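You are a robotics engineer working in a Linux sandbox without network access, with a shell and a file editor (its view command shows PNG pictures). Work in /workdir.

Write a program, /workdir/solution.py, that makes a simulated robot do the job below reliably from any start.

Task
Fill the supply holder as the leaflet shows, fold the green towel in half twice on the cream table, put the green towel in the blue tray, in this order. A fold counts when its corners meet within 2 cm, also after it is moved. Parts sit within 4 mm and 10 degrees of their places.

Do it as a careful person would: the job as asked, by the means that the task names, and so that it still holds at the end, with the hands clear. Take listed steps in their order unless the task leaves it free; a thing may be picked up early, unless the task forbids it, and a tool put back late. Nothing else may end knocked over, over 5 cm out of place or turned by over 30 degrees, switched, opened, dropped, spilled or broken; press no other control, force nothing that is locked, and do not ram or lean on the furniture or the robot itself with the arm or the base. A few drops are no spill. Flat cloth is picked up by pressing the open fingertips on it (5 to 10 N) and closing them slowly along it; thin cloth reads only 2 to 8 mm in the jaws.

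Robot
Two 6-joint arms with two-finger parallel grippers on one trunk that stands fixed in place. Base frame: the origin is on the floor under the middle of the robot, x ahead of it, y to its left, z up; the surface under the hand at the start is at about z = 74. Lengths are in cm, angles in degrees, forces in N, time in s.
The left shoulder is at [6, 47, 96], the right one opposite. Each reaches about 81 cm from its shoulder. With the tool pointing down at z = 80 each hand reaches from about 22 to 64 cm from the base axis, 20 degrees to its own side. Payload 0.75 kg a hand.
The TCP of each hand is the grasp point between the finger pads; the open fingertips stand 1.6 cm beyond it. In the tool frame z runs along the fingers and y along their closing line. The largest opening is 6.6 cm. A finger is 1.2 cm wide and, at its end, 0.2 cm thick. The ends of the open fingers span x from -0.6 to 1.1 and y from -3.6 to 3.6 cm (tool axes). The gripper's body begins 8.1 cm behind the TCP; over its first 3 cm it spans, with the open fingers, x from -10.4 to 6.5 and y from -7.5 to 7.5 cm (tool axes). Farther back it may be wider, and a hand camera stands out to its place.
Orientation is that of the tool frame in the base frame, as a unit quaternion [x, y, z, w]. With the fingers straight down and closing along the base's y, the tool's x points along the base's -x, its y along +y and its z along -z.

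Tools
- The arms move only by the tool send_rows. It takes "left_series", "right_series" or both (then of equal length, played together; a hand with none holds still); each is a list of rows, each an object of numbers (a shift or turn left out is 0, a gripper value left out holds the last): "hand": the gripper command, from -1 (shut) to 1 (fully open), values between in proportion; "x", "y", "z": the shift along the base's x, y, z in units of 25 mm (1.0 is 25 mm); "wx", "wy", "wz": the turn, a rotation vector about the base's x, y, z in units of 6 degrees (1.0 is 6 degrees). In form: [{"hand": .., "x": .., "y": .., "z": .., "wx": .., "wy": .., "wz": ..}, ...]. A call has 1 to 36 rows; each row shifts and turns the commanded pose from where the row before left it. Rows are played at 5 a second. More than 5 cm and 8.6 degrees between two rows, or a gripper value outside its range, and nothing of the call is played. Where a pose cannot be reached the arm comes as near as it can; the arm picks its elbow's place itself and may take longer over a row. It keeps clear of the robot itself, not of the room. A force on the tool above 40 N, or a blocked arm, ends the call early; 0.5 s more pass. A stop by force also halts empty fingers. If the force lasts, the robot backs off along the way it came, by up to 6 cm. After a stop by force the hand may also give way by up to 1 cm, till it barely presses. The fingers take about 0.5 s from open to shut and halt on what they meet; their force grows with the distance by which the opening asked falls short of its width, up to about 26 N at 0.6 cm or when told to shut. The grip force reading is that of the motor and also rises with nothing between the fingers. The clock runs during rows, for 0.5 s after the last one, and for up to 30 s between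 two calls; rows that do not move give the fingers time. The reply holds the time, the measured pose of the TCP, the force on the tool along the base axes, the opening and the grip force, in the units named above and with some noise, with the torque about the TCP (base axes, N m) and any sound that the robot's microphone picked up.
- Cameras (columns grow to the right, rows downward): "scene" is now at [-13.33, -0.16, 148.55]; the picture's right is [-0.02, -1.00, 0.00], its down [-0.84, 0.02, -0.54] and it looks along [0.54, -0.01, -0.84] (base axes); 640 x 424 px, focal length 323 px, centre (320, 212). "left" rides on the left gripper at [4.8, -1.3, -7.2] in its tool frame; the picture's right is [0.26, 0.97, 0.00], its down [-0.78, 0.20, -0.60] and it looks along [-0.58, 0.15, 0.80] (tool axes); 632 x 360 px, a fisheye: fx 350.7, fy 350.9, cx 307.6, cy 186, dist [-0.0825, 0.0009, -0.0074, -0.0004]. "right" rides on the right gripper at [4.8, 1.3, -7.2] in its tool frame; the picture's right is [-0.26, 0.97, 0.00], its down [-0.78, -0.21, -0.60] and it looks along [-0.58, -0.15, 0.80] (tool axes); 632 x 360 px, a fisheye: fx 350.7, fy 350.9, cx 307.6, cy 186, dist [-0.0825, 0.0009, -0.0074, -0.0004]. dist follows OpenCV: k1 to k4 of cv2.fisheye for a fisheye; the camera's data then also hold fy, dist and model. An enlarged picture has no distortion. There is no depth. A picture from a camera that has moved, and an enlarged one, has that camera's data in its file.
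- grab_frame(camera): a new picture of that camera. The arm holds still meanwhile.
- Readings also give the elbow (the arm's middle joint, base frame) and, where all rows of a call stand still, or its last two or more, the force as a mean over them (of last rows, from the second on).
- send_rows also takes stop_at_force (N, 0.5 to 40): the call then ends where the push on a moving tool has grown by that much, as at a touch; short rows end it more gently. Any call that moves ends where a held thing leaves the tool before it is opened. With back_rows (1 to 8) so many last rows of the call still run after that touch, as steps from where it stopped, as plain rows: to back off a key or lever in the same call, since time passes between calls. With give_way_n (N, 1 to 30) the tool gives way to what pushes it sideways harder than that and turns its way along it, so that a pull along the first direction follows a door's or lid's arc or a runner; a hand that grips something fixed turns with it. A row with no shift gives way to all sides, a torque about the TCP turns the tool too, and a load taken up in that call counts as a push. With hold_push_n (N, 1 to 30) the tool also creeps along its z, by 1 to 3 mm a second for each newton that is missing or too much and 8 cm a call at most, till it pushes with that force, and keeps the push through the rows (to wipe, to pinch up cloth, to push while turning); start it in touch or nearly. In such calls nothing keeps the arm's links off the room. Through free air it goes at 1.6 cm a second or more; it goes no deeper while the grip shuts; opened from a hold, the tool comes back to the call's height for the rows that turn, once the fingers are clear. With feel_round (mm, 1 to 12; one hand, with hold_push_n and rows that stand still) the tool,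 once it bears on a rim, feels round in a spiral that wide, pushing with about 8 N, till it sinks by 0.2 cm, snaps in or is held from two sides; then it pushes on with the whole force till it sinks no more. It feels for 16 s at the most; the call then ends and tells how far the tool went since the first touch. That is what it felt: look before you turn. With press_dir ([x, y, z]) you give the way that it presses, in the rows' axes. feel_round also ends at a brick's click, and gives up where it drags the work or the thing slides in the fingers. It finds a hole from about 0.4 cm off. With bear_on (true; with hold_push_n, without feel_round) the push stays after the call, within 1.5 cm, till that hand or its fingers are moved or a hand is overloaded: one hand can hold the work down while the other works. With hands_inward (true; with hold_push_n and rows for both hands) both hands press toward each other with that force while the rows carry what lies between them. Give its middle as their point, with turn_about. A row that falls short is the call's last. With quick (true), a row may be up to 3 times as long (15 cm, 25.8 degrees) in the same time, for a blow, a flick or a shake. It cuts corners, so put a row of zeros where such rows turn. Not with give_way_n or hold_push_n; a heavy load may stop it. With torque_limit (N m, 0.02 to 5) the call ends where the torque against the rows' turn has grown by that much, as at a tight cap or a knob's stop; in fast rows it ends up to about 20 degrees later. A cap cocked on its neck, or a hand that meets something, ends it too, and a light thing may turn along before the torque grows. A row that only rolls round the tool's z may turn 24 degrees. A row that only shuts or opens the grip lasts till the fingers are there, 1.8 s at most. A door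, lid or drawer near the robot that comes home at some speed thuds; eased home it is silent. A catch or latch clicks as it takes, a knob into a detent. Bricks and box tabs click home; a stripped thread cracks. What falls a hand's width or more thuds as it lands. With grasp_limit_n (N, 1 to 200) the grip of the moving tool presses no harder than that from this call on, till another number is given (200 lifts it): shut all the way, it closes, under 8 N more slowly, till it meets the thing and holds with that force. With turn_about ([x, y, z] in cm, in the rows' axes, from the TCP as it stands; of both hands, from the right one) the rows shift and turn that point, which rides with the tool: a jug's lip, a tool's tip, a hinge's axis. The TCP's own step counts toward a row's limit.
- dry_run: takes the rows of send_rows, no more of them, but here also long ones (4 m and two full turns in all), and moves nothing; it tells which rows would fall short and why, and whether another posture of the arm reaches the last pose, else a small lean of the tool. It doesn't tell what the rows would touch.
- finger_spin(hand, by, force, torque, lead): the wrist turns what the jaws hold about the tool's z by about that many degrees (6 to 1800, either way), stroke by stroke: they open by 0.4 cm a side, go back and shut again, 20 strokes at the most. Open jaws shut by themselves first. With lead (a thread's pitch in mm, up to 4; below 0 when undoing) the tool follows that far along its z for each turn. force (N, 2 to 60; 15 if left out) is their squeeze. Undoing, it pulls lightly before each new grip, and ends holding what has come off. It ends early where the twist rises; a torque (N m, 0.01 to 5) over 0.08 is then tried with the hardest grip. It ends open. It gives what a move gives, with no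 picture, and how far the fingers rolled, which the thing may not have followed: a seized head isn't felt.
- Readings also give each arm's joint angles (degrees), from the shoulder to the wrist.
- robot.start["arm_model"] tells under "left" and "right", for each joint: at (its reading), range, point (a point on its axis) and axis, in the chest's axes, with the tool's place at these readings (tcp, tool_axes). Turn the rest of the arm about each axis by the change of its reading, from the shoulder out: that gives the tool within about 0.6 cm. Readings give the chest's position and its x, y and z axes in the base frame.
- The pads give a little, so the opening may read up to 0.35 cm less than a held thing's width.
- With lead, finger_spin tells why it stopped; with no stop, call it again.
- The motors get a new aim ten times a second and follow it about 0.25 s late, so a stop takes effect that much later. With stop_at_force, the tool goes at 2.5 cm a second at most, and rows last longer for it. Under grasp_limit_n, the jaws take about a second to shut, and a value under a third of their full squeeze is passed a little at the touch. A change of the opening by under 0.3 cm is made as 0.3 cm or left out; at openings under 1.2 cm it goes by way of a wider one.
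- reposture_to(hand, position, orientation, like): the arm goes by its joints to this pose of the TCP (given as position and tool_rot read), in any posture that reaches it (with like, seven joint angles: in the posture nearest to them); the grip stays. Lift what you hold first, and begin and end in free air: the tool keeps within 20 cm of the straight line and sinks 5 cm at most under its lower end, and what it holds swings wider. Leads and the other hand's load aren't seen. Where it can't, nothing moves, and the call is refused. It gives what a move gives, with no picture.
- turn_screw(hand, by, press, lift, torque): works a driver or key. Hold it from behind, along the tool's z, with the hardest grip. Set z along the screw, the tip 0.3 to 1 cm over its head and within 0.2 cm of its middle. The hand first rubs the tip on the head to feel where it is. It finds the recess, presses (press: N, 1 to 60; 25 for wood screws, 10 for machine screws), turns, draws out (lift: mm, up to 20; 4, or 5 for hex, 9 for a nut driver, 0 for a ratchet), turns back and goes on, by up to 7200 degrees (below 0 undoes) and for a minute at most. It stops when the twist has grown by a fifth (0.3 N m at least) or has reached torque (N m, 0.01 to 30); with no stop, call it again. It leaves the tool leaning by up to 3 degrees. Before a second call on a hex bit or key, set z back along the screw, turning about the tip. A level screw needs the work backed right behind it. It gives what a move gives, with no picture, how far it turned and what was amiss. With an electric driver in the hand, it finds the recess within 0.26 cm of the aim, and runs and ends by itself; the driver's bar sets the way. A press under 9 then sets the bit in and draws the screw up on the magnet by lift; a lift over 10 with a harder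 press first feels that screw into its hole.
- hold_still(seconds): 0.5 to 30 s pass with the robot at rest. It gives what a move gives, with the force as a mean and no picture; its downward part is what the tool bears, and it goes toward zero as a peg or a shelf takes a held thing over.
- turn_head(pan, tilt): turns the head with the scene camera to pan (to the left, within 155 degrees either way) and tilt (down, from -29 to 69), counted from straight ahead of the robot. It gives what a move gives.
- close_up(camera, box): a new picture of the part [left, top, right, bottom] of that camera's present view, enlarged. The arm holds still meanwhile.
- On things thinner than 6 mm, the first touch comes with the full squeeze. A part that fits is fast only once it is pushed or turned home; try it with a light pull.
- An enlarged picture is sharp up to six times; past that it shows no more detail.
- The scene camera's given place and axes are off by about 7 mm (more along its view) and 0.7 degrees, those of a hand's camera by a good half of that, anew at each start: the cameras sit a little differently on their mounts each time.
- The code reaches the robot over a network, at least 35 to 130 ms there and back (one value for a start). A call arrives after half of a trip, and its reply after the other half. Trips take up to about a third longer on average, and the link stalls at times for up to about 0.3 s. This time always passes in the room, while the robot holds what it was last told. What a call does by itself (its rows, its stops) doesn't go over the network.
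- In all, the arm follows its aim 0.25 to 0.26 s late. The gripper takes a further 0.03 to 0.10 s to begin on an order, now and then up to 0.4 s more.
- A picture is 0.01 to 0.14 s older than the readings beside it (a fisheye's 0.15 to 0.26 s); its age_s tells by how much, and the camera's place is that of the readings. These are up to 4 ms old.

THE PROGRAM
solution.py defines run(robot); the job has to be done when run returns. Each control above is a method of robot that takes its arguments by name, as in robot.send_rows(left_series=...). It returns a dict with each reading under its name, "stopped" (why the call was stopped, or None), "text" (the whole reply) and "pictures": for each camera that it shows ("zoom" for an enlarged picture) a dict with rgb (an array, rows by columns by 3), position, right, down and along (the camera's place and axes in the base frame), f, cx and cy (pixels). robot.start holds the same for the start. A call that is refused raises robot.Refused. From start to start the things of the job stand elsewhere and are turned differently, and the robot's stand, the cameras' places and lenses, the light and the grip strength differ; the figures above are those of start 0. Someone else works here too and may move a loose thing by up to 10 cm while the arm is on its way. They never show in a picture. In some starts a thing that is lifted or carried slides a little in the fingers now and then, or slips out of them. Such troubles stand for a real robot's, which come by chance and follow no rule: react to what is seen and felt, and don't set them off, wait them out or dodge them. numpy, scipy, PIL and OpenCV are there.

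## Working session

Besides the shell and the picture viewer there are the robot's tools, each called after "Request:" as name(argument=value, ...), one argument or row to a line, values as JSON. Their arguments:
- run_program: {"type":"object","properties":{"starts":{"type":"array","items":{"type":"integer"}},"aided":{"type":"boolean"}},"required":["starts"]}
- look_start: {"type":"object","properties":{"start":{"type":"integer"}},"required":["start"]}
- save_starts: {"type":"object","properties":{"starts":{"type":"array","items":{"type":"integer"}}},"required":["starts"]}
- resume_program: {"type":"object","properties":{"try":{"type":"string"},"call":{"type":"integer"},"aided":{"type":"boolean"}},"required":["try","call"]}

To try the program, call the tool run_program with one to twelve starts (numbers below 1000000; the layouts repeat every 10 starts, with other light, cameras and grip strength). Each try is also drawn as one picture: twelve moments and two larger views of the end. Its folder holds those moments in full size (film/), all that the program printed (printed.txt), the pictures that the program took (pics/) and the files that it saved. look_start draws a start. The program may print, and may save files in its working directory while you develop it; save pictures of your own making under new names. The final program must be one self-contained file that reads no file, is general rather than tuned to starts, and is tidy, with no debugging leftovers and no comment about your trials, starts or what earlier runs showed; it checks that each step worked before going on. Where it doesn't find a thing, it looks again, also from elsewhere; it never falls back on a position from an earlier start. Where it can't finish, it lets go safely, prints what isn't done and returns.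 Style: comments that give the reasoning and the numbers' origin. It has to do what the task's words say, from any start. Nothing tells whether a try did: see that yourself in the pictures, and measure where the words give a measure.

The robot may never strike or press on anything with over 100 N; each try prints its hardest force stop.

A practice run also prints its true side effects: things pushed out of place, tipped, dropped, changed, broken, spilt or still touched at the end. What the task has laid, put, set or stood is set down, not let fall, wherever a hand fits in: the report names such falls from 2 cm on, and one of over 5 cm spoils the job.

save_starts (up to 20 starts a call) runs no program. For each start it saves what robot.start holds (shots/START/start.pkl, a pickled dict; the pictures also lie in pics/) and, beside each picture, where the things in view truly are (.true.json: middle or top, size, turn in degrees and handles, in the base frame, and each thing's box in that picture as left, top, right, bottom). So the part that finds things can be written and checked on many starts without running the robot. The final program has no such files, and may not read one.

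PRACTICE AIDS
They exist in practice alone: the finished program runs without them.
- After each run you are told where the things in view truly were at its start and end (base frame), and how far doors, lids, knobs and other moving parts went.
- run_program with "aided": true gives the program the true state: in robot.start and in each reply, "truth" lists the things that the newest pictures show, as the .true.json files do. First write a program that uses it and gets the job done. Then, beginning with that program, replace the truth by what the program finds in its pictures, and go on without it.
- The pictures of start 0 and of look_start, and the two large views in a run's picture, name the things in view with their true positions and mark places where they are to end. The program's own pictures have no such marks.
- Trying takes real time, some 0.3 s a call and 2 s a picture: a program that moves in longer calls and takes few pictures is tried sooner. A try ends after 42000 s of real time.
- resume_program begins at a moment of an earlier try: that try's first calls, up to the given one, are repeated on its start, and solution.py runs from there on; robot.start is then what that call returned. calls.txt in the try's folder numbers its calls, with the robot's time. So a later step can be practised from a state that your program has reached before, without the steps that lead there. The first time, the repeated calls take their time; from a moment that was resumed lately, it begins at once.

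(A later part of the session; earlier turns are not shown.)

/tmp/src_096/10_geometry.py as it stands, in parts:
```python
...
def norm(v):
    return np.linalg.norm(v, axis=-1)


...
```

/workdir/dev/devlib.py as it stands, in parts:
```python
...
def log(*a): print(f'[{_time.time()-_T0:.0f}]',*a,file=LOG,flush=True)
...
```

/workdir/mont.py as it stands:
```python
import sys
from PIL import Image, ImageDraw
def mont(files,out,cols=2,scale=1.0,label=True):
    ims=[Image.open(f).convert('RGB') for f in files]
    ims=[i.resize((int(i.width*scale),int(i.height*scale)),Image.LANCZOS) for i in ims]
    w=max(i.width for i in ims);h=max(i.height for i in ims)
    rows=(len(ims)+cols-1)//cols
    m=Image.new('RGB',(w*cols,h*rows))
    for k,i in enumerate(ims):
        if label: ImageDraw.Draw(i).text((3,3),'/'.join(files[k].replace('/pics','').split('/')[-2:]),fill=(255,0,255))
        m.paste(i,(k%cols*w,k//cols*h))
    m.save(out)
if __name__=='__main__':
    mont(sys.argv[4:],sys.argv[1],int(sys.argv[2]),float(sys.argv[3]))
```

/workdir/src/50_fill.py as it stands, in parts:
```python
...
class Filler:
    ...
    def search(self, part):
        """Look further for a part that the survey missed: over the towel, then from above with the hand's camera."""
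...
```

```bash
cd /workdir && cat > dev/t5.py <<'EOF'
import glob,re,sys,numpy as np
np.set_printoptions(precision=1,suppress=True,floatmode='fixed',sign=' ')
def C(l):
    m=re.search(r'(\[[^\[\]]*\])\+(\[\[.*\]\]) max',l)
    if m: c0=np.array(eval(m.group(1))); return np.vstack([c0,c0+np.array(eval(m.group(2)))])
for n in sys.argv[1:]:
  for d in sorted(glob.glob(f'runs/{n}_*')):
    L=open(d+'/log.txt').read().split('\n'); g=lambda p,k=0:([l for l in L if p in l] or [''])[k]
    o=d[-3:]+' '+re.sub(r' +',' ',re.sub(r'.*HANG (\[.*?\]) (\[.*?\]).*',r'H \1\2',g('HANG')))
    for name,l in (('F1',g('SEEN folded once')),('sm',g('SEEN folded once',-1)),('drag',g('dragged')),):
        c=C(l)
        if c is not None: o+=f' {name} {(c[3]-c[0])[:2]}'+(f'{(c[2]-c[1])[:2]}' if name!='drag' else '')
    c=C(g('SEEN flat'))
    if c is not None:
        a=c[0]-c[1]+c[3]-c[2]; b=c[3]-c[0]+c[2]-c[1]; o+=' shear %.1f'%(a[:2]@b[:2]/np.linalg.norm(a[:2])/2)
    print(o)
EOF
python3 dev/t5.py 100 091; grep -n -E 'SW|LET|HUNG|down|pat|turn|carried|dragged|closing|lost' runs/100_start447/log.txt | cut -c1-220 | sed -n 1,40p
```

```text
447 H [ 0.3 -1.8 -0.4][ 0.4 -1.4 0.2] F1 [ 1.0 -1.2][ 0.3 -1.2] sm [ 1.2 -1.2][ 0.2 -1.2] drag [ 1.4 -1.1] shear -1.0
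514 H [ 2.3 -1.3 -0.2][ 0.3 -1.3 0.1] F1 [ 0.4 -1.2][ 0.3 -1.3] sm [ 0.2 -1.4][ 0.3 -1.3] drag [ 0.4 -1.2] shear -1.1
517 H [ 0.9 -1.4 -0.2][ 0. -1.3 0.1] F1 [ 0.5 -1.4][ 0.4 -1.3] sm [ 0.3 -1.7][ 0.3 -1.3] drag [ 0.5 -1.4] shear -1.0
518 H [ 1.7 -1.1 -0.3][ 1.2 -1.3 0.1] F1 [ 0.2 -1.3][ 0.2 -1.3] sm [ 0.0 -1.6][ 0.2 -1.3] drag [ 0.3 -1.3] shear -1.0
519 H [ 2.8 -1.1 -0.2][ 0.5 -1.3 0.1] F1 [ 0.2 -1.3][ 0.2 -1.3] sm [ 0.1 -1.6][ 0.2 -1.2] drag [ 0.3 -1.3] shear -1.1
523 H [ 2.8 -1. -0.1][ 0.4 -1.2 0.1] F1 [ 0.8 -1.2][ 0.2 -1.2] sm [ 0.5 -1.5][ 0.2 -1.1] drag [ 0.7 -1.2] shear -1.0
527 H [ 2. -1.2 -0.3][ 0.7 -1.4 0.1] F1 [ 0.2 -1.3][ 0.3 -1.5] sm [ 0.2 -1.5][ 0.4 -1.4] drag [ 0.2 -1.4] shear -1.0
528 H [ 2. -1. -0.2][ 0.1 -1.3 0.2] F1 [ 0.4 -1.4][ 0.6 -1.4] sm [ 0.4 -1.4][ 0.4 -1.3] drag [ 0.5 -1.4] shear -1.1
531 H [ 0.5 -1.6 -0.3][ 0.7 -1.4 0.4] F1 [ 0.1 -1.2][ 0.5 -1.3] sm [ 0.1 -1.4][ 0.4 -1.3] drag [ 0.2 -1.3] shear -1.1
536 H [ 2.3 -1.5 -0.3][ 0.2 -1.3 0.2] F1 [ 0.1 -1.3][ 0.3 -1.3] sm [ 0.1 -1.5][ 0.2 -1.2] drag [ 0.1 -1.3] shear -1.0
539 H [ 0.7 -1.2 -0.2][ 0. -1.2 0.2] F1 [ 0.2 -1.1][ 0.2 -1.2] sm [ 0.2 -1.4][ 0.2 -1.2] drag [ 0.3 -1.2] shear -1.1
550 H [ 1.3 -1.2 -0.1][ 1.2 -1.4 0. ] F1 [ 0.3 -1.3][ 0.3 -1.3] sm [ 0.2 -1.4][ 0.2 -1.2] drag [ 0.3 -1.3] shear -1.1
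420 H [ 1.4 -1. -0.2][ 0. -1.4 0.2] F1 [ 0.1 -1.3][ 0.3 -1.4] sm [-0.1 -1.5][ 0.2 -1.3] drag [ 0.1 -1.3] shear -1.1
421 
422 H [ 1.9 -1. -0.3][ 1.4 -1.2 0.2] F1 [ 0.2 -1.4][ 0.3 -1.4] sm [ 0.1 -1.5][ 0.3 -1.3] drag [ 0.3 -1.3] shear -1.0
423 
424 H [ 2.5 -1. -0.3][ 0.2 -1.2 0.1] F1 [ 0.1 -1.1][ 0.2 -1.3] sm [ 0.0 -1.4][ 0.2 -1.2] drag [ 0.1 -1.2] shear -1.1
425 H [ 1.4 -1.2 -0.3][ 0.5 -1.4 0.1] F1 [ 0.2 -1.3][ 0.4 -1.4] sm [ 0.1 -1.5][ 0.2 -1.2] drag [ 0.2 -1.2] shear -1.0
426 H [ 1.2 -1.5 -0.3][ 0.3 -1.1 0.2] F1 [ 0.3 -1.2][ 0.2 -1.2] sm [ 0.3 -1.3][ 0.2 -1.1] drag [ 0.3 -1.1] shear -1.0
427 H [ 2.9 -1.2 -0.4][ 1.5 -1.3 0.4] F1 [ 0.3 -1.3][ 0.6 -1.3] sm [ 0.2 -1.4][ 0.4 -1.2] drag [ 0.3 -1.2] shear -1.0
428 H [ 1.9 -1. -0.3][ 1.2 -1.2 0.1] F1 [ 0.1 -1.3][ 0.3 -1.4] sm [ 0.1 -1.6][ 0.2 -1.3] drag [ 0.2 -1.4] shear -1.0
429 H [ 1.6 -1.4 -0.3][ 0. -1.3 0.2] F1 [ 0.3 -1.3][ 0.3 -1.3] sm [ 0.2 -1.5][ 0.2 -1.3] drag [ 0.4 -1.3] shear -1.1
432 H [ 2.8 -0.9 -0.3][ 0.5 -1.3 0.2] F1 [-0.1 -1.3][ 0.2 -1.4] sm [-0.2 -1.7][ 0.2 -1.4] drag [ 0.1 -1.4] shear -1.0
437 H [ 2.6 -1. -0.4][ 0.9 -1.2 0.2] F1 [ 0.4 -1.4][ 0.3 -1.4] sm [ 0.4 -1.4][ 0.2 -1.3] drag [ 0.4 -1.4] shear -1.0
173:[356]   carried [(array([-0.96, -0.15, -2.41]), 0.2), (array([-1.01,  0.32, -2.44]), 0.2)] None
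174:[360]   carried [(array([ 0.02, -0.09,  0.12]), 0.2), (array([-0.04,  0.29,  0.11]), 0.2)] None
176:[379]   carried [(array([0.06, 0.39, 0.99]), 0.2), (array([ 0.29, -0.69,  1.01]), 0.2)] None
177:[388]   carried [(array([ 0.07,  0.19, -0.19]), 0.2), (array([ 0.1 , -0.03, -0.18]), 0.2)] None
182:[471]   SW level w 6.01 tilt 1.7 in 5.23 out -0.77 F 1.0 17.0 T 0.36
185:[490]   SW end w 0.66 tilt 9.3 in 5.54 out 4.88 F 3.2 16.9 T 0.01
188:[548]   carried [(array([-0.62,  0.37, -0.95]), 0.26), (array([1.14, 1.32, 0.16]), 0.0)] None
190:[553] SNAP HUNG 23 [38.2, -0.8, 74.3]+[[1.2, -32.3, 17.0], [1.8, -33.0, 15.3], [1.4, -1.1, -0.2]] max 36.5 top 92.9 0.26 [ 41.74 -27.39  90.08]
191:[554] dragged 0 [38.2, -0.8, 74.3]+[[1.2, -32.3, 17.0], [1.7, -33.0, 15.3], [1.4, -1.1, -0.2]] max 36.5 top 92.9
193:[554]   turn -2.0 end [42.17  0.48 74.  ]
194:[565]   carried [(array([-0.14, -6.51,  6.22]), 0.23)] None
195:[568]   carried [(array([-0.11, -6.5 ,  6.23]), 0.23)] None
196:[572]   carried [(array([-0.05, -6.46,  6.04]), 0.23)] None
197:[575]   carried [(array([-0.04, -6.46,  6.04]), 0.23)] None
198:[578]   carried [(array([-0.14, -9.31, 10.01]), 0.23)] None
199:[581]   carried [(array([-0.13, -9.3 , 10.01]), 0.23)] None
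200:[584]   carried [(array([-0.13, -9.29, 10.02]), 0.23)] None
201:[587]   carried [(array([-0.13, -9.28, 10.01]), 0.23)] None
202:[587]   down [ -0.27 -13.29  11.53]
207:[600] SNAP LET 25 [38.2, -0.8, 74.3]+[[0.2, -14.6, 0.9], [0.1, -15.6, 0.5], [1.4, -1.1, -0.2]] max 15.6 top 76.5 0.0 [ 41.3  -21.81  87.53]
208:[601]   before pat [37.42 -0.55 74.  ] [38.2, -0.8, 74.3]+[[0.2, -14.6, 0.9], [0.1, -15.6, 0.5], [1.4, -1.1, -0.2]] max 15.6 top 76.5
209:[603]    pat [ 0.51 -8.93  9.07] [-3.3, -4.8, 4.1]
210:[604] REC pat 4 0.0 [38.2, -0.8, 74.3]+[[0.2, -14.6, 0.9], [0.1, -15.6, 0.5], [1.4, -1.1, -0.2]] max 15.6 top 76.5
221:[709]   SW level w 5.35 tilt 4.9 in 4.76 out -0.57 F 5.0 16.4 T 0.49
224:[726]   SW end w 1.06 tilt 8.8 in 5.07 out 4.03 F 6.1 16.2 T -0.09
229:[795]   carried [(array([-0.17, -0.11, -0.37]), 0.3)] None
231:[809]   carried [(array([0.13, 0.09, 0.55]), 0.3)] None
233:[825]   carried [(array([-0.37,  0.3 ,  0.01]), 0.3)] None
238:[863]   patpoint [-6.17  7.04  0.4 ] [-7.85 -7.76  1.2 ]
239:[863]   before pat [ 46.82 -24.08  74.4 ] [47.4, -23.5, 74.7]+[[-1.8, -13.2, 0.9], [-2.1, -15.4, 0.5], [0.8, -1.0, -0.2]] max 15.6 top 80.0
240:[872]    pat [0.61 0.09 0.49] [-3.4, -2.6, 8.9]
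241:[873] REC pat 7 0.0 [47.7, -23.4, 74.8]+[[-2.0, -13.1, 0.7], [-2.3, -15.4, 0.4], [0.8, -0.9, -0.3]] max 15.6 top 80.0
```

```bash
cd /workdir && sed -n 178,193p runs/100_start447/log.txt | cut -c1-200; grep -n -E 'guide' runs/100_*/log.txt runs/091_*/log.txt | grep guided | cut -c1-110; python3 mont.py /tmp/m.png 3 0.8 runs/100_start447/k022.jpg runs/100_start447/k023.jpg runs/100_start447/k025.jpg
```

```text
[402] SEEN folded once [15.17 40.12] [ 36.2  24.9  36.3 -16.5  50.4 -16.5  50.5  23.6] [38.4, 22.5, 74.3]+[[-0.3, -40.0, -0.1], [0.0, -41.2, -0.2], [1.0, -1.2, -0.2]] max 41.2 top 75.9
[456] SEEN folded once [14.7  40.19] [ 36.2  25.   36.1 -16.3  50.  -16.3  50.1  23.5] [38.4, 22.6, 74.3]+[[-0.4, -39.9, -0.1], [-0.2, -41.1, -0.2], [1.2, -1.2, -0.2]] max 41.1 top 75.6
[460]   new towel 0.0
[471]   level [(array([ 42.48, -14.18,  74.38]), array([ 1.7 , -2.71, -0.68]), [-0.8, -1.0, 17.0], [-0.36, 0.38, -0.13])]
[471]   SW level w 6.01 tilt 1.7 in 5.23 out -0.77 F 1.0 17.0 T 0.36
[472] REC level 0 6.01 [38.4, 22.6, 74.3]+[[-0.3, -39.9, -0.1], [-0.1, -41.1, -0.1], [1.2, -1.2, -0.2]] max 41.1 top 75.6
[490]   shut [(array([ 43.19, -11.2 ,  74.45]), 0.66, array([ 9.29, -3.55, -1.07]))]
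[490]   SW end w 0.66 tilt 9.3 in 5.54 out 4.88 F 3.2 16.9 T 0.01
[490] REC shut 1 0.66 [38.0, 21.7, 74.3]+[[2.1, -37.7, 3.1], [4.3, -39.8, -0.2], [1.3, -1.0, -0.2]] max 40.0 top 77.4
[525]   guide [ 0.51 -0.14  0.34] [-4.8, 1.5, 10.2] back [ 0. -2.  0.]
[548]   carried [(array([-0.62,  0.37, -0.95]), 0.26), (array([1.14, 1.32, 0.16]), 0.0)] None
[548]   guided [42.66 -2.68 74.49] [-5.0, 7.4, 8.3]
[553] SNAP HUNG 23 [38.2, -0.8, 74.3]+[[1.2, -32.3, 17.0], [1.8, -33.0, 15.3], [1.4, -1.1, -0.2]] max 36.5 top 92.9 0.26 [ 41.74 -27.39  90.08]
[554] dragged 0 [38.2, -0.8, 74.3]+[[1.2, -32.3, 17.0], [1.7, -33.0, 15.3], [1.4, -1.1, -0.2]] max 36.5 top 92.9
[554]   seen [ 36.18   1.3   34.98 -18.4   50.58 -20.    49.28  -4.4 ]
[554]   turn -2.0 end [42.17  0.48 74.  ]
runs/100_start447/log.txt:189:[548]   guided [42.66 -2.68 74.49] [-5.0, 7.4, 8.3]
runs/100_start514/log.txt:195:[575]   guided [39.86 -3.5  74.54] [-3.7, 8.0, 9.5]
runs/100_start517/log.txt:305:[679]   guided [44.97 -3.77 74.62] [-4.4, 7.4, 7.8]
runs/100_start518/log.txt:260:[686]   guided [40.14 -3.64 74.41] [-3.3, 6.9, 9.3]
runs/100_start519/log.txt:194:[582]   guided [39.65 -3.4  74.5 ] [-2.8, 7.5, 8.3]
runs/100_start523/log.txt:186:[569]   guided [40.16 -3.48 74.52] [-3.7, 7.9, 9.8]
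runs/100_start527/log.txt:220:[571]   guided [45.56 -3.38 74.59] [-5.1, 7.2, 8.1]
runs/100_start528/log.txt:184:[556]   guided [39.73 -3.6  74.5 ] [-4.2, 7.8, 7.1]
runs/100_start531/log.txt:181:[551]   guided [39.63 -3.68 74.45] [-3.9, 6.8, 9.0]
runs/100_start536/log.txt:184:[558]   guided [39.89 -3.54 74.43] [-3.3, 7.6, 8.8]
runs/100_start539/log.txt:191:[599]   guided [40.14 -3.64 74.4 ] [-2.7, 6.7, 8.9]
runs/100_start550/log.txt:183:[564]   guided [39.61 -3.69 74.62] [-3.4, 8.0, 8.9]
runs/091_start420/log.txt:37:[965]   guided [40.64 -3.71 74.72] [-4.2, 6.9, 8.1]
runs/091_start422/log.txt:37:[951]   guided [41.6  -3.59 74.46] [-4.6, 8.1, 9.6]
runs/091_start424/log.txt:37:[946]   guided [39.63 -3.61 74.5 ] [-3.7, 6.7, 9.8]
runs/091_start425/log.txt:37:[842]   guided [39.76 -3.68 74.64] [-3.3, 6.5, 7.7]
runs/091_start426/log.txt:37:[767]   guided [39.19 -3.6  74.41] [-3.5, 7.4, 9.3]
runs/091_start427/log.txt:37:[892]   guided [45.4  -3.68 74.49] [-4.7, 6.8, 7.7]
runs/091_start428/log.txt:40:[855]   guided [39.74 -3.58 74.32] [-3.6, 6.8, 8.8]
runs/091_start429/log.txt:37:[945]   guided [40.25 -3.97 74.51] [-2.3, 7.7, 8.2]
runs/091_start432/log.txt:37:[1014]   guided [39.32 -3.55 74.51] [-4.4, 7.4, 10.0]
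runs/091_start437/log.txt:37:[823]   guided [44.59 -3.8  74.58] [-5.0, 7.7, 9.2]
```

View /tmp/m.png

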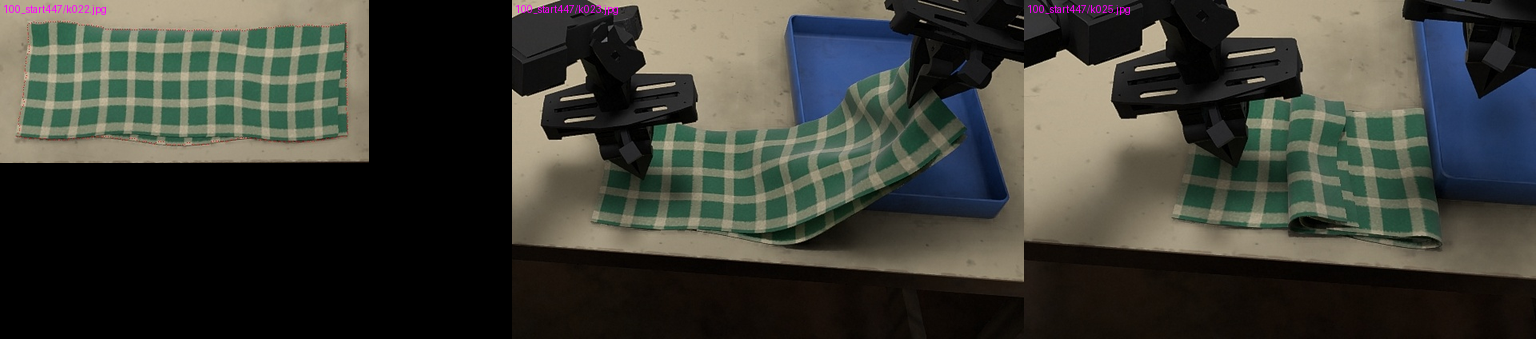

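```bash
cd /workdir && for s in 518 517; do echo "=== $s"; grep -v -E ' step| held| thing|travel| at ' runs/100_start$s/log.txt | awk '/SEEN flat/{exit} {print}' | cut -c1-200 | sed 's/  */ /g' | grep -v -E 'CHECK.*\[ ?-?0\.[0-2][0-9]* +-?0\.[0-2][0-9]* +-?0\. *\]' | head -75; done
```

```text
=== 518
[29] fallen red spool 255 [np.float64(0.98), np.float64(0.54), np.float64(0.52)] [(np.float64(1.05), [-0.0, 0.0, 1.0]), (np.float64(0.52), [-0.2, -0.1, 1.0]), (np.float64(0.29), [0.6, -0.8, 0.0])] [
[29] red spool [38.97 43.37 74. ] 0
[37] fallen black spool 401 [np.float64(0.99), np.float64(0.59), np.float64(0.58)] [(np.float64(1.02), [-0.0, 0.0, 1.0]), (np.float64(0.48), [-0.2, -0.1, 1.0]), (np.float64(0.4), [-0.3, -0.1, 1.0])]
[37] black spool [42.31 34.11 74. ] 0
[47] fallen green spool 972 [np.float64(0.98), np.float64(0.59), np.float64(0.51)] [(np.float64(1.02), [0.0, 0.0, 1.0]), (np.float64(0.26), [0.1, -1.0, -0.1]), (np.float64(0.2), [0.0, -0.4, 0.9])] [
[47] green spool [40.45 52.48 74. ] 0
[53] fallen glue bottle 205 [np.float64(0.75), np.float64(0.38), np.float64(0.36)] [(np.float64(0.78), [0.0, 0.0, 1.0]), (np.float64(0.09), [-0.9, -0.4, 0.0]), (np.float64(0.08), [-0.7, -0.5, 0.5])]
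[53] glue bottle [32.09 31.45 74. ] 1
[60] fallen grease pot 265 [np.float64(0.85), np.float64(0.53), np.float64(0.52)] [(np.float64(0.72), [-0.0, -0.0, 1.0]), (np.float64(0.34), [-0.2, -0.2, 1.0]), (np.float64(0.21), [-0.3, -0.0, 0.9])
[60] grease pot [51.42 54.74 74. ] 3
[63] fallen fuse jar 169 [np.float64(1.0), np.float64(1.0), np.float64(1.0)] [(np.float64(0.93), [-0.0, 0.0, 1.0]), (np.float64(0.41), [-0.4, -0.4, 0.8]), (np.float64(0.35), [0.2, 0.3, 0.9])] [29.89
[63] fuse jar [29.91 48.18 74. ] 2
[75] mount left 1 None
[78] mount left 2 [-0.45 0.32 0.24]
[80] new towel 0.0
[81] sight left 0.99 [ 1.25 0.92 -1.32 0.84 1.5 0.08]
[86] == red spool
[91] seen [ 0.04 -0.14 0.07]
[95] grip 4.21 [-0.09 0.08 -0.09]
[102] foot [ 0.06 -0.29 4.58] true (array([58.4, 42.9, 4.5]), 1)
[118] foot [0.04 0.03 0.07] true (array([58.3, 43.2, 0. ]), 0)
[120] == black spool
[124] seen [ 0.07 -0.13 0.08]
[128] grip 4.32 [ 0.02 0.06 -0.15]
[134] foot [-0.05 -0.29 4.66] true (array([58.2, 35.7, 4.6]), 1)
[148] foot [0.08 0.01 0.06] true (array([58.3, 36. , 0. ]), 0)
[150] == green spool
[156] seen [ 0.05 -0.09 0.06]
[160] grip 4.29 [-0.06 -0.07 -0.07]
[166] foot [0.21 0.52 4.47] true (array([58.5, 29.2, 4.4]), 1)
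[180] foot [-0.01 -0.12 0.08] true (array([58.3, 28.7, 0. ]), 1)
[182] == glue bottle
[186] seen [ 0.11 -0.16 0.08]
[191] grip 2.86 [-0.06 -0.07 -0.09]
[196] foot [-0.11 -0.36 2.62] true (array([51.9, 42.9, 2.5]), 1)
[205] foot [ 0.12 -0.03 0.09] true (array([52.1, 43.1, 0. ]), 0)
[207] == grease pot
[212] seen [ 0.01 0.03 -0.02]
[215] grip 4.19 [-0.14 0. -0.17]
[222] foot [1.34 0.26 2.84] true (array([52.4 , 29. , 3.05]), 1)
[226] foot [-0.12 0.11 1.91] true (array([51.6 , 28.8 , 2.35]), 16)
[236] foot [ 0.18 -0.01 0.1 ] true (array([51.8 , 28.8 , 0.65]), 17)
[239] == fuse jar
[244] seen [ 0.19 -0.05 -0.09]
[248] grip 3.38 [-0.08 0.1 -0.11]
[254] foot [0.14 0.46 2.37] true (array([52.1, 36.4, 2.4]), 0)
[263] foot [ 0.11 0.06 -0.04] true (array([52., 36., 0.]), 1)
[272] CHECK grease pot None (array([51.8 , 28.8 , 0.55]), 19)
[272] == red spool
[272] == black spool
[272] == green spool
[272] == glue bottle
[272] == grease pot
[281] fallen grease pot 656 [np.float64(0.97), np.float64(0.9), np.float64(0.83)] [(np.float64(0.43), [0.3, 0.1, 0.9]), (np.float64(0.39), [0.4, 0.0, 0.9]), (np.float64(0.37), [0.1, 0.1, 1.0])] [52.
[281] true {'centre': [51.8, 28.8, 77.0], 'yaw': 104.0, 'tilt': 19, 'foot_top_z': [74.6, 79.4]} tool [0. 0. 0.]
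[287] fallen grease pot 729 [np.float64(0.93)] [(np.float64(0.53), [0.3, 0.0, 1.0])] [52.77 30. 76.94]
[287] true {'centre': [51.8, 28.8, 77.0], 'yaw': 104.0, 'tilt': 19, 'foot_top_z': [74.6, 79.4]} tool [-1.01 -0.09 10.34]
[292] regrip 4.21 4.3 [ 0.13 -0.06 0.09] tool [-1.01 -0.09 10.34] (np.int64(20), np.float64(1.2635628839288775))
[299] stood [-0.04 0.04 0.17] [41.88 33.96 77.25] [ 3.49 -19.8 19.8 ]
[301] true {'centre': [41.2, 33.0, 75.8], 'yaw': 115.0, 'tilt': 5, 'foot_top_z': [73.9, 77.7]}
[311] fallen grease pot 196 [np.float64(0.43), np.float64(0.42), np.float64(0.41)] [(np.float64(0.36), [-0.0, -0.0, 1.0]), (np.float64(0.12), [-0.5, -0.3, 0.8]), (np.float64(0.11), [-0.0, -0.4, 0.9]
[311] grease pot None 3
[311] SETBACK the grease pot does not stand upright yet
[319] fallen grease pot 199 [np.float64(0.44), np.float64(0.42), np.float64(0.41)] [(np.float64(0.38), [-0.0, -0.0, 1.0]), (np.float64(0.12), [-0.5, -0.3, 0.8]), (np.float64(0.11), [-0.4, -0.1, 0.9]
[319] grease pot None 2
[326] fallen grease pot 684 [np.float64(0.94), np.float64(0.84), np.float64(0.84)] [(np.float64(0.85), [-0.0, 0.0, 1.0]), (np.float64(0.44), [-0.4, -0.2, 0.9]), (np.float64(0.37), [-0.5, 0.0, 0.9])]
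[326] true {'centre': [41.2, 33.1, 75.6], 'yaw': 115.0, 'tilt': 0, 'foot_top_z': [74.0, 77.3]} tool [0. 0. 0.]
[333] fallen grease pot 729 [np.float64(0.84)] [(np.float64(0.67), [-0.1, 0.0, 1.0])] [42.2 34.14 75.57]
[333] true {'centre': [41.2, 33.1, 75.6], 'yaw': 115.0, 'tilt': 0, 'foot_top_z': [74.0, 77.3]} tool [-0.15 -0. -0. ]
[337] regrip 4.08 4.3 [ 0.26 0.04 -0.03] tool [-0.15 -0. -0. ] (np.int64(0), np.float64(0.6973522716548272))
[343] stood [-0.02 0.03 0.29] [39.17 43.37 76.37] [0. 0. 0.]
[345] true {'centre': [37.8, 42.3, 75.8], 'yaw': 115.0, 'tilt': 1, 'foot_top_z': [74.1, 77.5]}
[354] fallen grease pot 222 [np.float64(0.66), np.float64(0.59), np.float64(0.54)] [(np.float64(0.63), [-0.0, -0.0, 1.0]), (np.float64(0.16), [-0.4, -0.0, 0.9]), (np.float64(0.15), [-0.4, -0.3, 0.9]
[354] grease pot [38.56 43.5 74. ] 2
[360] seen [ 0.11 -0.05 -0.02]
=== 517
[26] fallen red spool 259 [np.float64(0.99), np.float64(0.61), np.float64(0.58)] [(np.float64(1.15), [0.0, -0.0, 1.0]), (np.float64(0.31), [-0.5, 0.9, 0.0]), (np.float64(0.28), [-0.0, -0.3, 1.0])] [
[26] red spool [42.97 28.31 74. ] 0
[35] fallen black spool 491 [np.float64(0.98), np.float64(0.68), np.float64(0.61)] [(np.float64(1.08), [0.0, -0.0, 1.0]), (np.float64(0.25), [0.4, -0.9, -0.0]), (np.float64(0.22), [0.3, -0.2, 0.9])]
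[35] black spool [52.05 29.87 74. ] 0
[45] fallen green spool 922 [np.float64(0.98), np.float64(0.62), np.float64(0.62)] [(np.float64(1.1), [0.0, 0.0, 1.0]), (np.float64(0.37), [0.0, -1.0, -0.1]), (np.float64(0.31), [-0.3, -0.0, 1.0])] 
[45] green spool [47.3 46.8 74. ] 0
[51] fallen glue bottle 255 [np.float64(0.87), np.float64(0.54), np.float64(0.37)] [(np.float64(0.87), [0.0, 0.0, 1.0]), (np.float64(0.18), [0.9, 0.5, 0.0]), (np.float64(0.11), [0.7, 0.5, 0.5])] [50
[51] glue bottle [49.74 36.28 74. ] 1
[58] fallen grease pot 284 [np.float64(0.98), np.float64(0.62), np.float64(0.59)] [(np.float64(0.91), [-0.0, -0.0, 1.0]), (np.float64(0.35), [-0.3, -0.2, 1.0]), (np.float64(0.33), [-0.3, -0.2, 1.0])
[58] grease pot [63.59 51.01 74. ] 3
[63] fallen fuse jar 186 [np.float64(0.99), np.float64(0.99), np.float64(0.99)] [(np.float64(1.01), [0.0, -0.0, 1.0]), (np.float64(0.4), [-0.4, -0.3, 0.8]), (np.float64(0.37), [0.3, 0.2, 0.9])] [43.
[63] fuse jar [43.21 36.7 74. ] 1
[76] mount left 1 None
[79] mount left 2 [-0.31 -0.13 -0.34]
[81] new towel 0.0
[82] sight left 0.97 [-0.99 -0.07 -1.81 -0.19 -1.13 0.22]
[87] == red spool
[92] seen [ 0.15 -0.21 0.06]
[97] grip 4.23 [-0.11 0.09 -0.08]
[104] foot [ 0.49 -0.5 4.47] true (array([68.7, 42.7, 4.4]), 1)
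[120] foot [0.08 0.04 0.02] true (array([68.3, 43.2, 0. ]), 0)
[123] == black spool
[128] seen [-0.04 -0.36 0.01]
[132] grip 4.26 [ 0.31 -0.16 0.05]
[138] foot [-0.42 0.12 3.95] true (array([67.9, 36.1, 3.9]), 2)
[158] foot [-0.04 0. 0.14] true (array([68.2, 36. , 0.1]), 1)
[161] == green spool
[168] seen [ 0.12 -0.2 0.04]
[172] grip 4.28 [-0.02 -0.13 0.04]
[178] foot [0.29 0.42 3.67] true (array([68.3, 29.1, 3.7]), 2)
[183] foot [-0.08 -0.15 4.19] true (array([68. , 28.6, 4.2]), 2)
[200] foot [ 0.05 -0.02 1.16] true (array([68.1, 28.8, 1.2]), 2)
[200] RETRY
[204] foot [ 0.54 -0.31 5.73] true (array([68.6, 28.5, 5.8]), 1)
[218] foot [0.08 0.04 2.25] true (array([68.1, 28.9, 2.3]), 1)
[218] RETRY
[223] foot [-0.05 -0.28 5.78] true (array([68.1, 28.4, 5.9]), 1)
[235] foot [0.1 0.04 1.15] true (array([68.1, 28.8, 1.2]), 1)
[235] RETRY
[241] foot [-0.4 -0.35 5.11] true (array([67.7, 28.4, 5.2]), 1)
[260] foot [0.1 0.02 1.35] true (array([68.1, 28.8, 1.4]), 1)
[260] RETRY
[265] foot [-0.39 -0.28 5.05] true (array([67.7, 28.5, 5.1]), 1)
[280] foot [0.01 0.01 0.12] true (array([68.1, 28.8, 0.1]), 2)
[283] == glue bottle
[288] seen [-0.12 -0.09 0.02]
[293] grip 2.88 [ 0.04 -0.01 -0.39]
[298] foot [ 0.25 -0.11 2.76] true (array([62.3, 43.1, 2.7]), 0)
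[306] foot [ 0.06 -0.03 0.07] true (array([62. , 43.2, 0. ]), 0)
[310] == grease pot
[314] seen [ 0.03 -0.09 -0.1 ]
[318] grip 4.05 [ 0.2 -0.12 -0.1 ]
[325] foot [0.21 0.19 2.92] true (array([62.1 , 29. , 2.95]), 1)
[333] foot [ 0.17 0.02 -0.07] true (array([62.1 , 28.8 , 0.05]), 1)
[336] == fuse jar
[341] seen [-0.02 -0.12 0.02]
[345] grip 3.36 [-0.08 -0.06 -0.11]
[350] foot [0.42 0.17 2.18] true (array([62.4, 36.1, 2.2]), 0)
[356] foot [-0.12 0.09 -0.03] true (array([61.9, 36.1, 0.1]), 2)
```

```bash
cd /workdir && awk '/== green/{p=1} /== glue/{p=0} p' runs/100_start517/log.txt | sed 's/  */ /g' | cut -c1-120 | sed -n 10,62p; grep -c RETRY runs/100_*/log.txt runs/09[2-5]_*/log.txt | grep -v ':0'
```

```text
[183] held 0 0 [ 0.11 -0.27 0. -0.04 0.03 0.03] 0.59
[183] thing Holder [-0.19 0.09 -0.02 -0.01 0.07 0.01] 0.79 100
[183] foot [-0.08 -0.15 4.19] true (array([68. , 28.6, 4.2]), 2)
[183] step [-0.08 -0.15 4.19] 0.38 0.0 [-8.4, 2.3, 0.8]
[184] step [0.08 0.01 3.91] 0.3 0.0 [-7.0, 2.4, 0.9]
[185] step [-0.07 0.08 3.25] 0.3 0 [-1.7, 0.6, -0.6]
[186] step [0.04 0.12 2.65] 0.6 0 [2.6, -0.4, -1.5]
[188] step [0.01 0.09 2.32] 0.33 0.27 [5.5, -1.7, -0.4]
[189] step [0.03 0.1 2.2 ] 0.12 0.48 [-6.7, 2.1, 0.0]
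[190] step [0.03 0.03 2. ] 0.21 0.39 [4.1, -1.2, 0.4]
[192] step [0.05 0.01 1.92] 0.07 0.53 [4.2, -0.7, 0.3]
[193] step [0.03 0.03 1.61] 0.32 0.28 [6.2, -1.3, 0.3]
[194] step [0.04 0.03 1.36] 0.25 0.35 [6.1, -2.0, 0.0]
[195] step [0.12 0.08 1.64] 0 0.88 [-0.9, 1.5, 1.5]
[197] step [0.05 0.04 1.51] 0 0.76 [-7.8, 3.1, -0.2]
[198] step [0.02 0.05 1.23] 0.13 0.47 [4.6, -1.3, 0.5]
[200] held 0 0 [-0.66 -0.57 0. -0.01 -0.02 -0.02] 0.62
[200] thing Holder [-0.2 0.1 0.06 -0.04 0.06 0.07] 0.73 79
[200] foot [ 0.05 -0.02 1.16] true (array([68.1, 28.8, 1.2]), 2)
[200] RETRY
[204] held 0 0 [-0.02 0.01 -0. 0.02 0.01 0.01] 0.59
[204] thing Holder [-0.05 -0.14 0.02 -0.1 0.05 -0.05] 0.82 104
[204] foot [ 0.54 -0.31 5.73] true (array([68.6, 28.5, 5.8]), 1)
[204] step [ 0.54 -0.31 5.73] 1.92 0.0 [4.9, -1.4, -2.6]
[205] step [ 0.07 -0.04 4.63] 0.82 0.0 [8.3, -2.9, -2.5]
[207] step [-0.16 -0.04 3.34] 0.3 0 [4.3, -1.3, 2.0]
[208] step [0.11 0.05 2.74] 0.6 0 [4.4, -1.5, -1.8]
[209] step [0.1 0.04 2.29] 0.46 0.14 [10.8, -2.5, -0.6]
[211] step [0.09 0.01 2.39] 0 0.7 [5.0, -1.1, -0.2]
[212] step [0.1 0.02 2.39] 0 0.7 [-5.2, 3.8, -0.1]
[213] step [0.09 0.01 2.3 ] 0 0.61 [7.7, -0.9, 0.9]
[214] step [0.08 0.06 2.42] 0 0.73 [-1.4, 2.1, -2.1]
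[215] step [0.07 0.08 2.27] 0.02 0.58 [1.3, 1.6, -4.3]
[218] held 0 0 [ 0.12 -0.85 0. -0.02 -0.04 -0.01] 0.61
[218] thing Holder [-0.2 0.05 0.02 0.02 0.03 0.08] 0.75 81
[218] foot [0.08 0.04 2.25] true (array([68.1, 28.9, 2.3]), 1)
[218] RETRY
[223] held 0 0 [ 0.36 -0.36 0. 0.03 0.01 -0.01] 0.57
[223] thing Holder [-0.19 0.17 0.06 -0.18 0.1 -0.04] 0.75 124
[223] foot [-0.05 -0.28 5.78] true (array([68.1, 28.4, 5.9]), 1)
[223] step [-0.05 -0.28 5.78] 1.97 0.0 [-1.6, 0.0, 0.3]
[224] step [0.13 0.05 2.87] 0.6 0 [10.0, -0.5, 1.3]
[226] step [0.11 0.04 1.93] 0.6 0 [13.6, -3.5, 1.6]
[227] step [0.11 0.05 1.88] 0.05 0.55 [9.5, -0.5, 1.6]
[228] step [0.12 0.04 1.41] 0.47 0.13 [6.0, 0.2, -0.6]
[229] step [0.11 0.04 1.35] 0.07 0.53 [14.3, -3.4, 2.9]
[230] step [0.1 0.03 1.28] 0.07 0.53 [14.9, -3.9, 1.5]
[232] step [0.07 0.03 1.13] 0.14 0.46 [18.4, -4.2, -0.5]
[233] step [0.09 0.03 1.14] 0 0.6 [9.3, -1.4, -0.5]
[235] held 0 0 [-0.3 -0.96 0. -0.05 0.04 0.02] 0.52
[235] held 0 0.6 [ 0.41 -1.59 0. 0.04 0.08 0.53] 0.46
[235] held 0 1.2 [-0.32 -0.73 0. 0.06 0.08 -0.13] 0.27
[235] held -12 0 [ 0.53 5.52 0. -0.08 0.04 0.06] 0.35
runs/100_start517/log.txt:4
runs/093_start408/log.txt:1
```

```bash
cd /workdir && awk '/== grease/{p=1} /== fuse/{if(p)exit} p' runs/100_start518/log.txt | sed 's/  */ /g' | cut -c1-140 | head -16; ls runs/100_start518/pics | grep png | sed -n 28,48p | tr '\n' ' '
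```

```text
[207] == grease pot
[210] travel 12.3 [-0.01 -0.15 0.3 ] None
[212] seen [ 0.01 0.03 -0.02]
[213] at [ 0.06 -0.04 -0. ]
[215] grip 4.19 [-0.14 0. -0.17]
[219] travel 13.7 [0.44 0.13 0.02] None
[221] held 0 0 [-0.76 -0.47 -0. 0.05 0.04 0.16] 0.54
[221] held 0 0.6 [-0.04 -0.91 -0. 0.01 0.05 0.08] 0.35
[221] held 0 1.2 [-0.64 0.91 0. 0.14 0.09 0.18] 0.33
[221] held -12 0 [ 0.66 -3.84 0. 0.13 0.05 -0.11] 0.67
[222] thing Holder [-0.05 -0.03 0.01 0.01 0.02 -0. ] 0.7 287
[222] foot [1.34 0.26 2.84] true (array([52.4 , 29. , 3.05]), 1)
[226] held 0 0 [ 0.1 -0.21 -0. 0. -0.01 -0.07] 0.67
[226] thing Holder [ 0.1 -0.01 0.12 -0.09 0.06 -0.1 ] 0.88 141
[226] foot [-0.12 0.11 1.91] true (array([51.6 , 28.8 , 2.35]), 16)
[226] step [-0.12 0.11 1.91] 0.36 0.0 [-4.8, 1.7, 0.3]
130_left.png 136_left.png 143_left.png 146_left.png 156_left.png 162_left.png 169_left.png 177_left.png 185_zoom.png 189_left.png 193_left.png 204_left.png 212_zoom.png 213_zoom.png 219_zoom.png 220_zoom.png 223_left.png 228_left.png 238_left.png 246_zoom.png 247_zoom.png 
```

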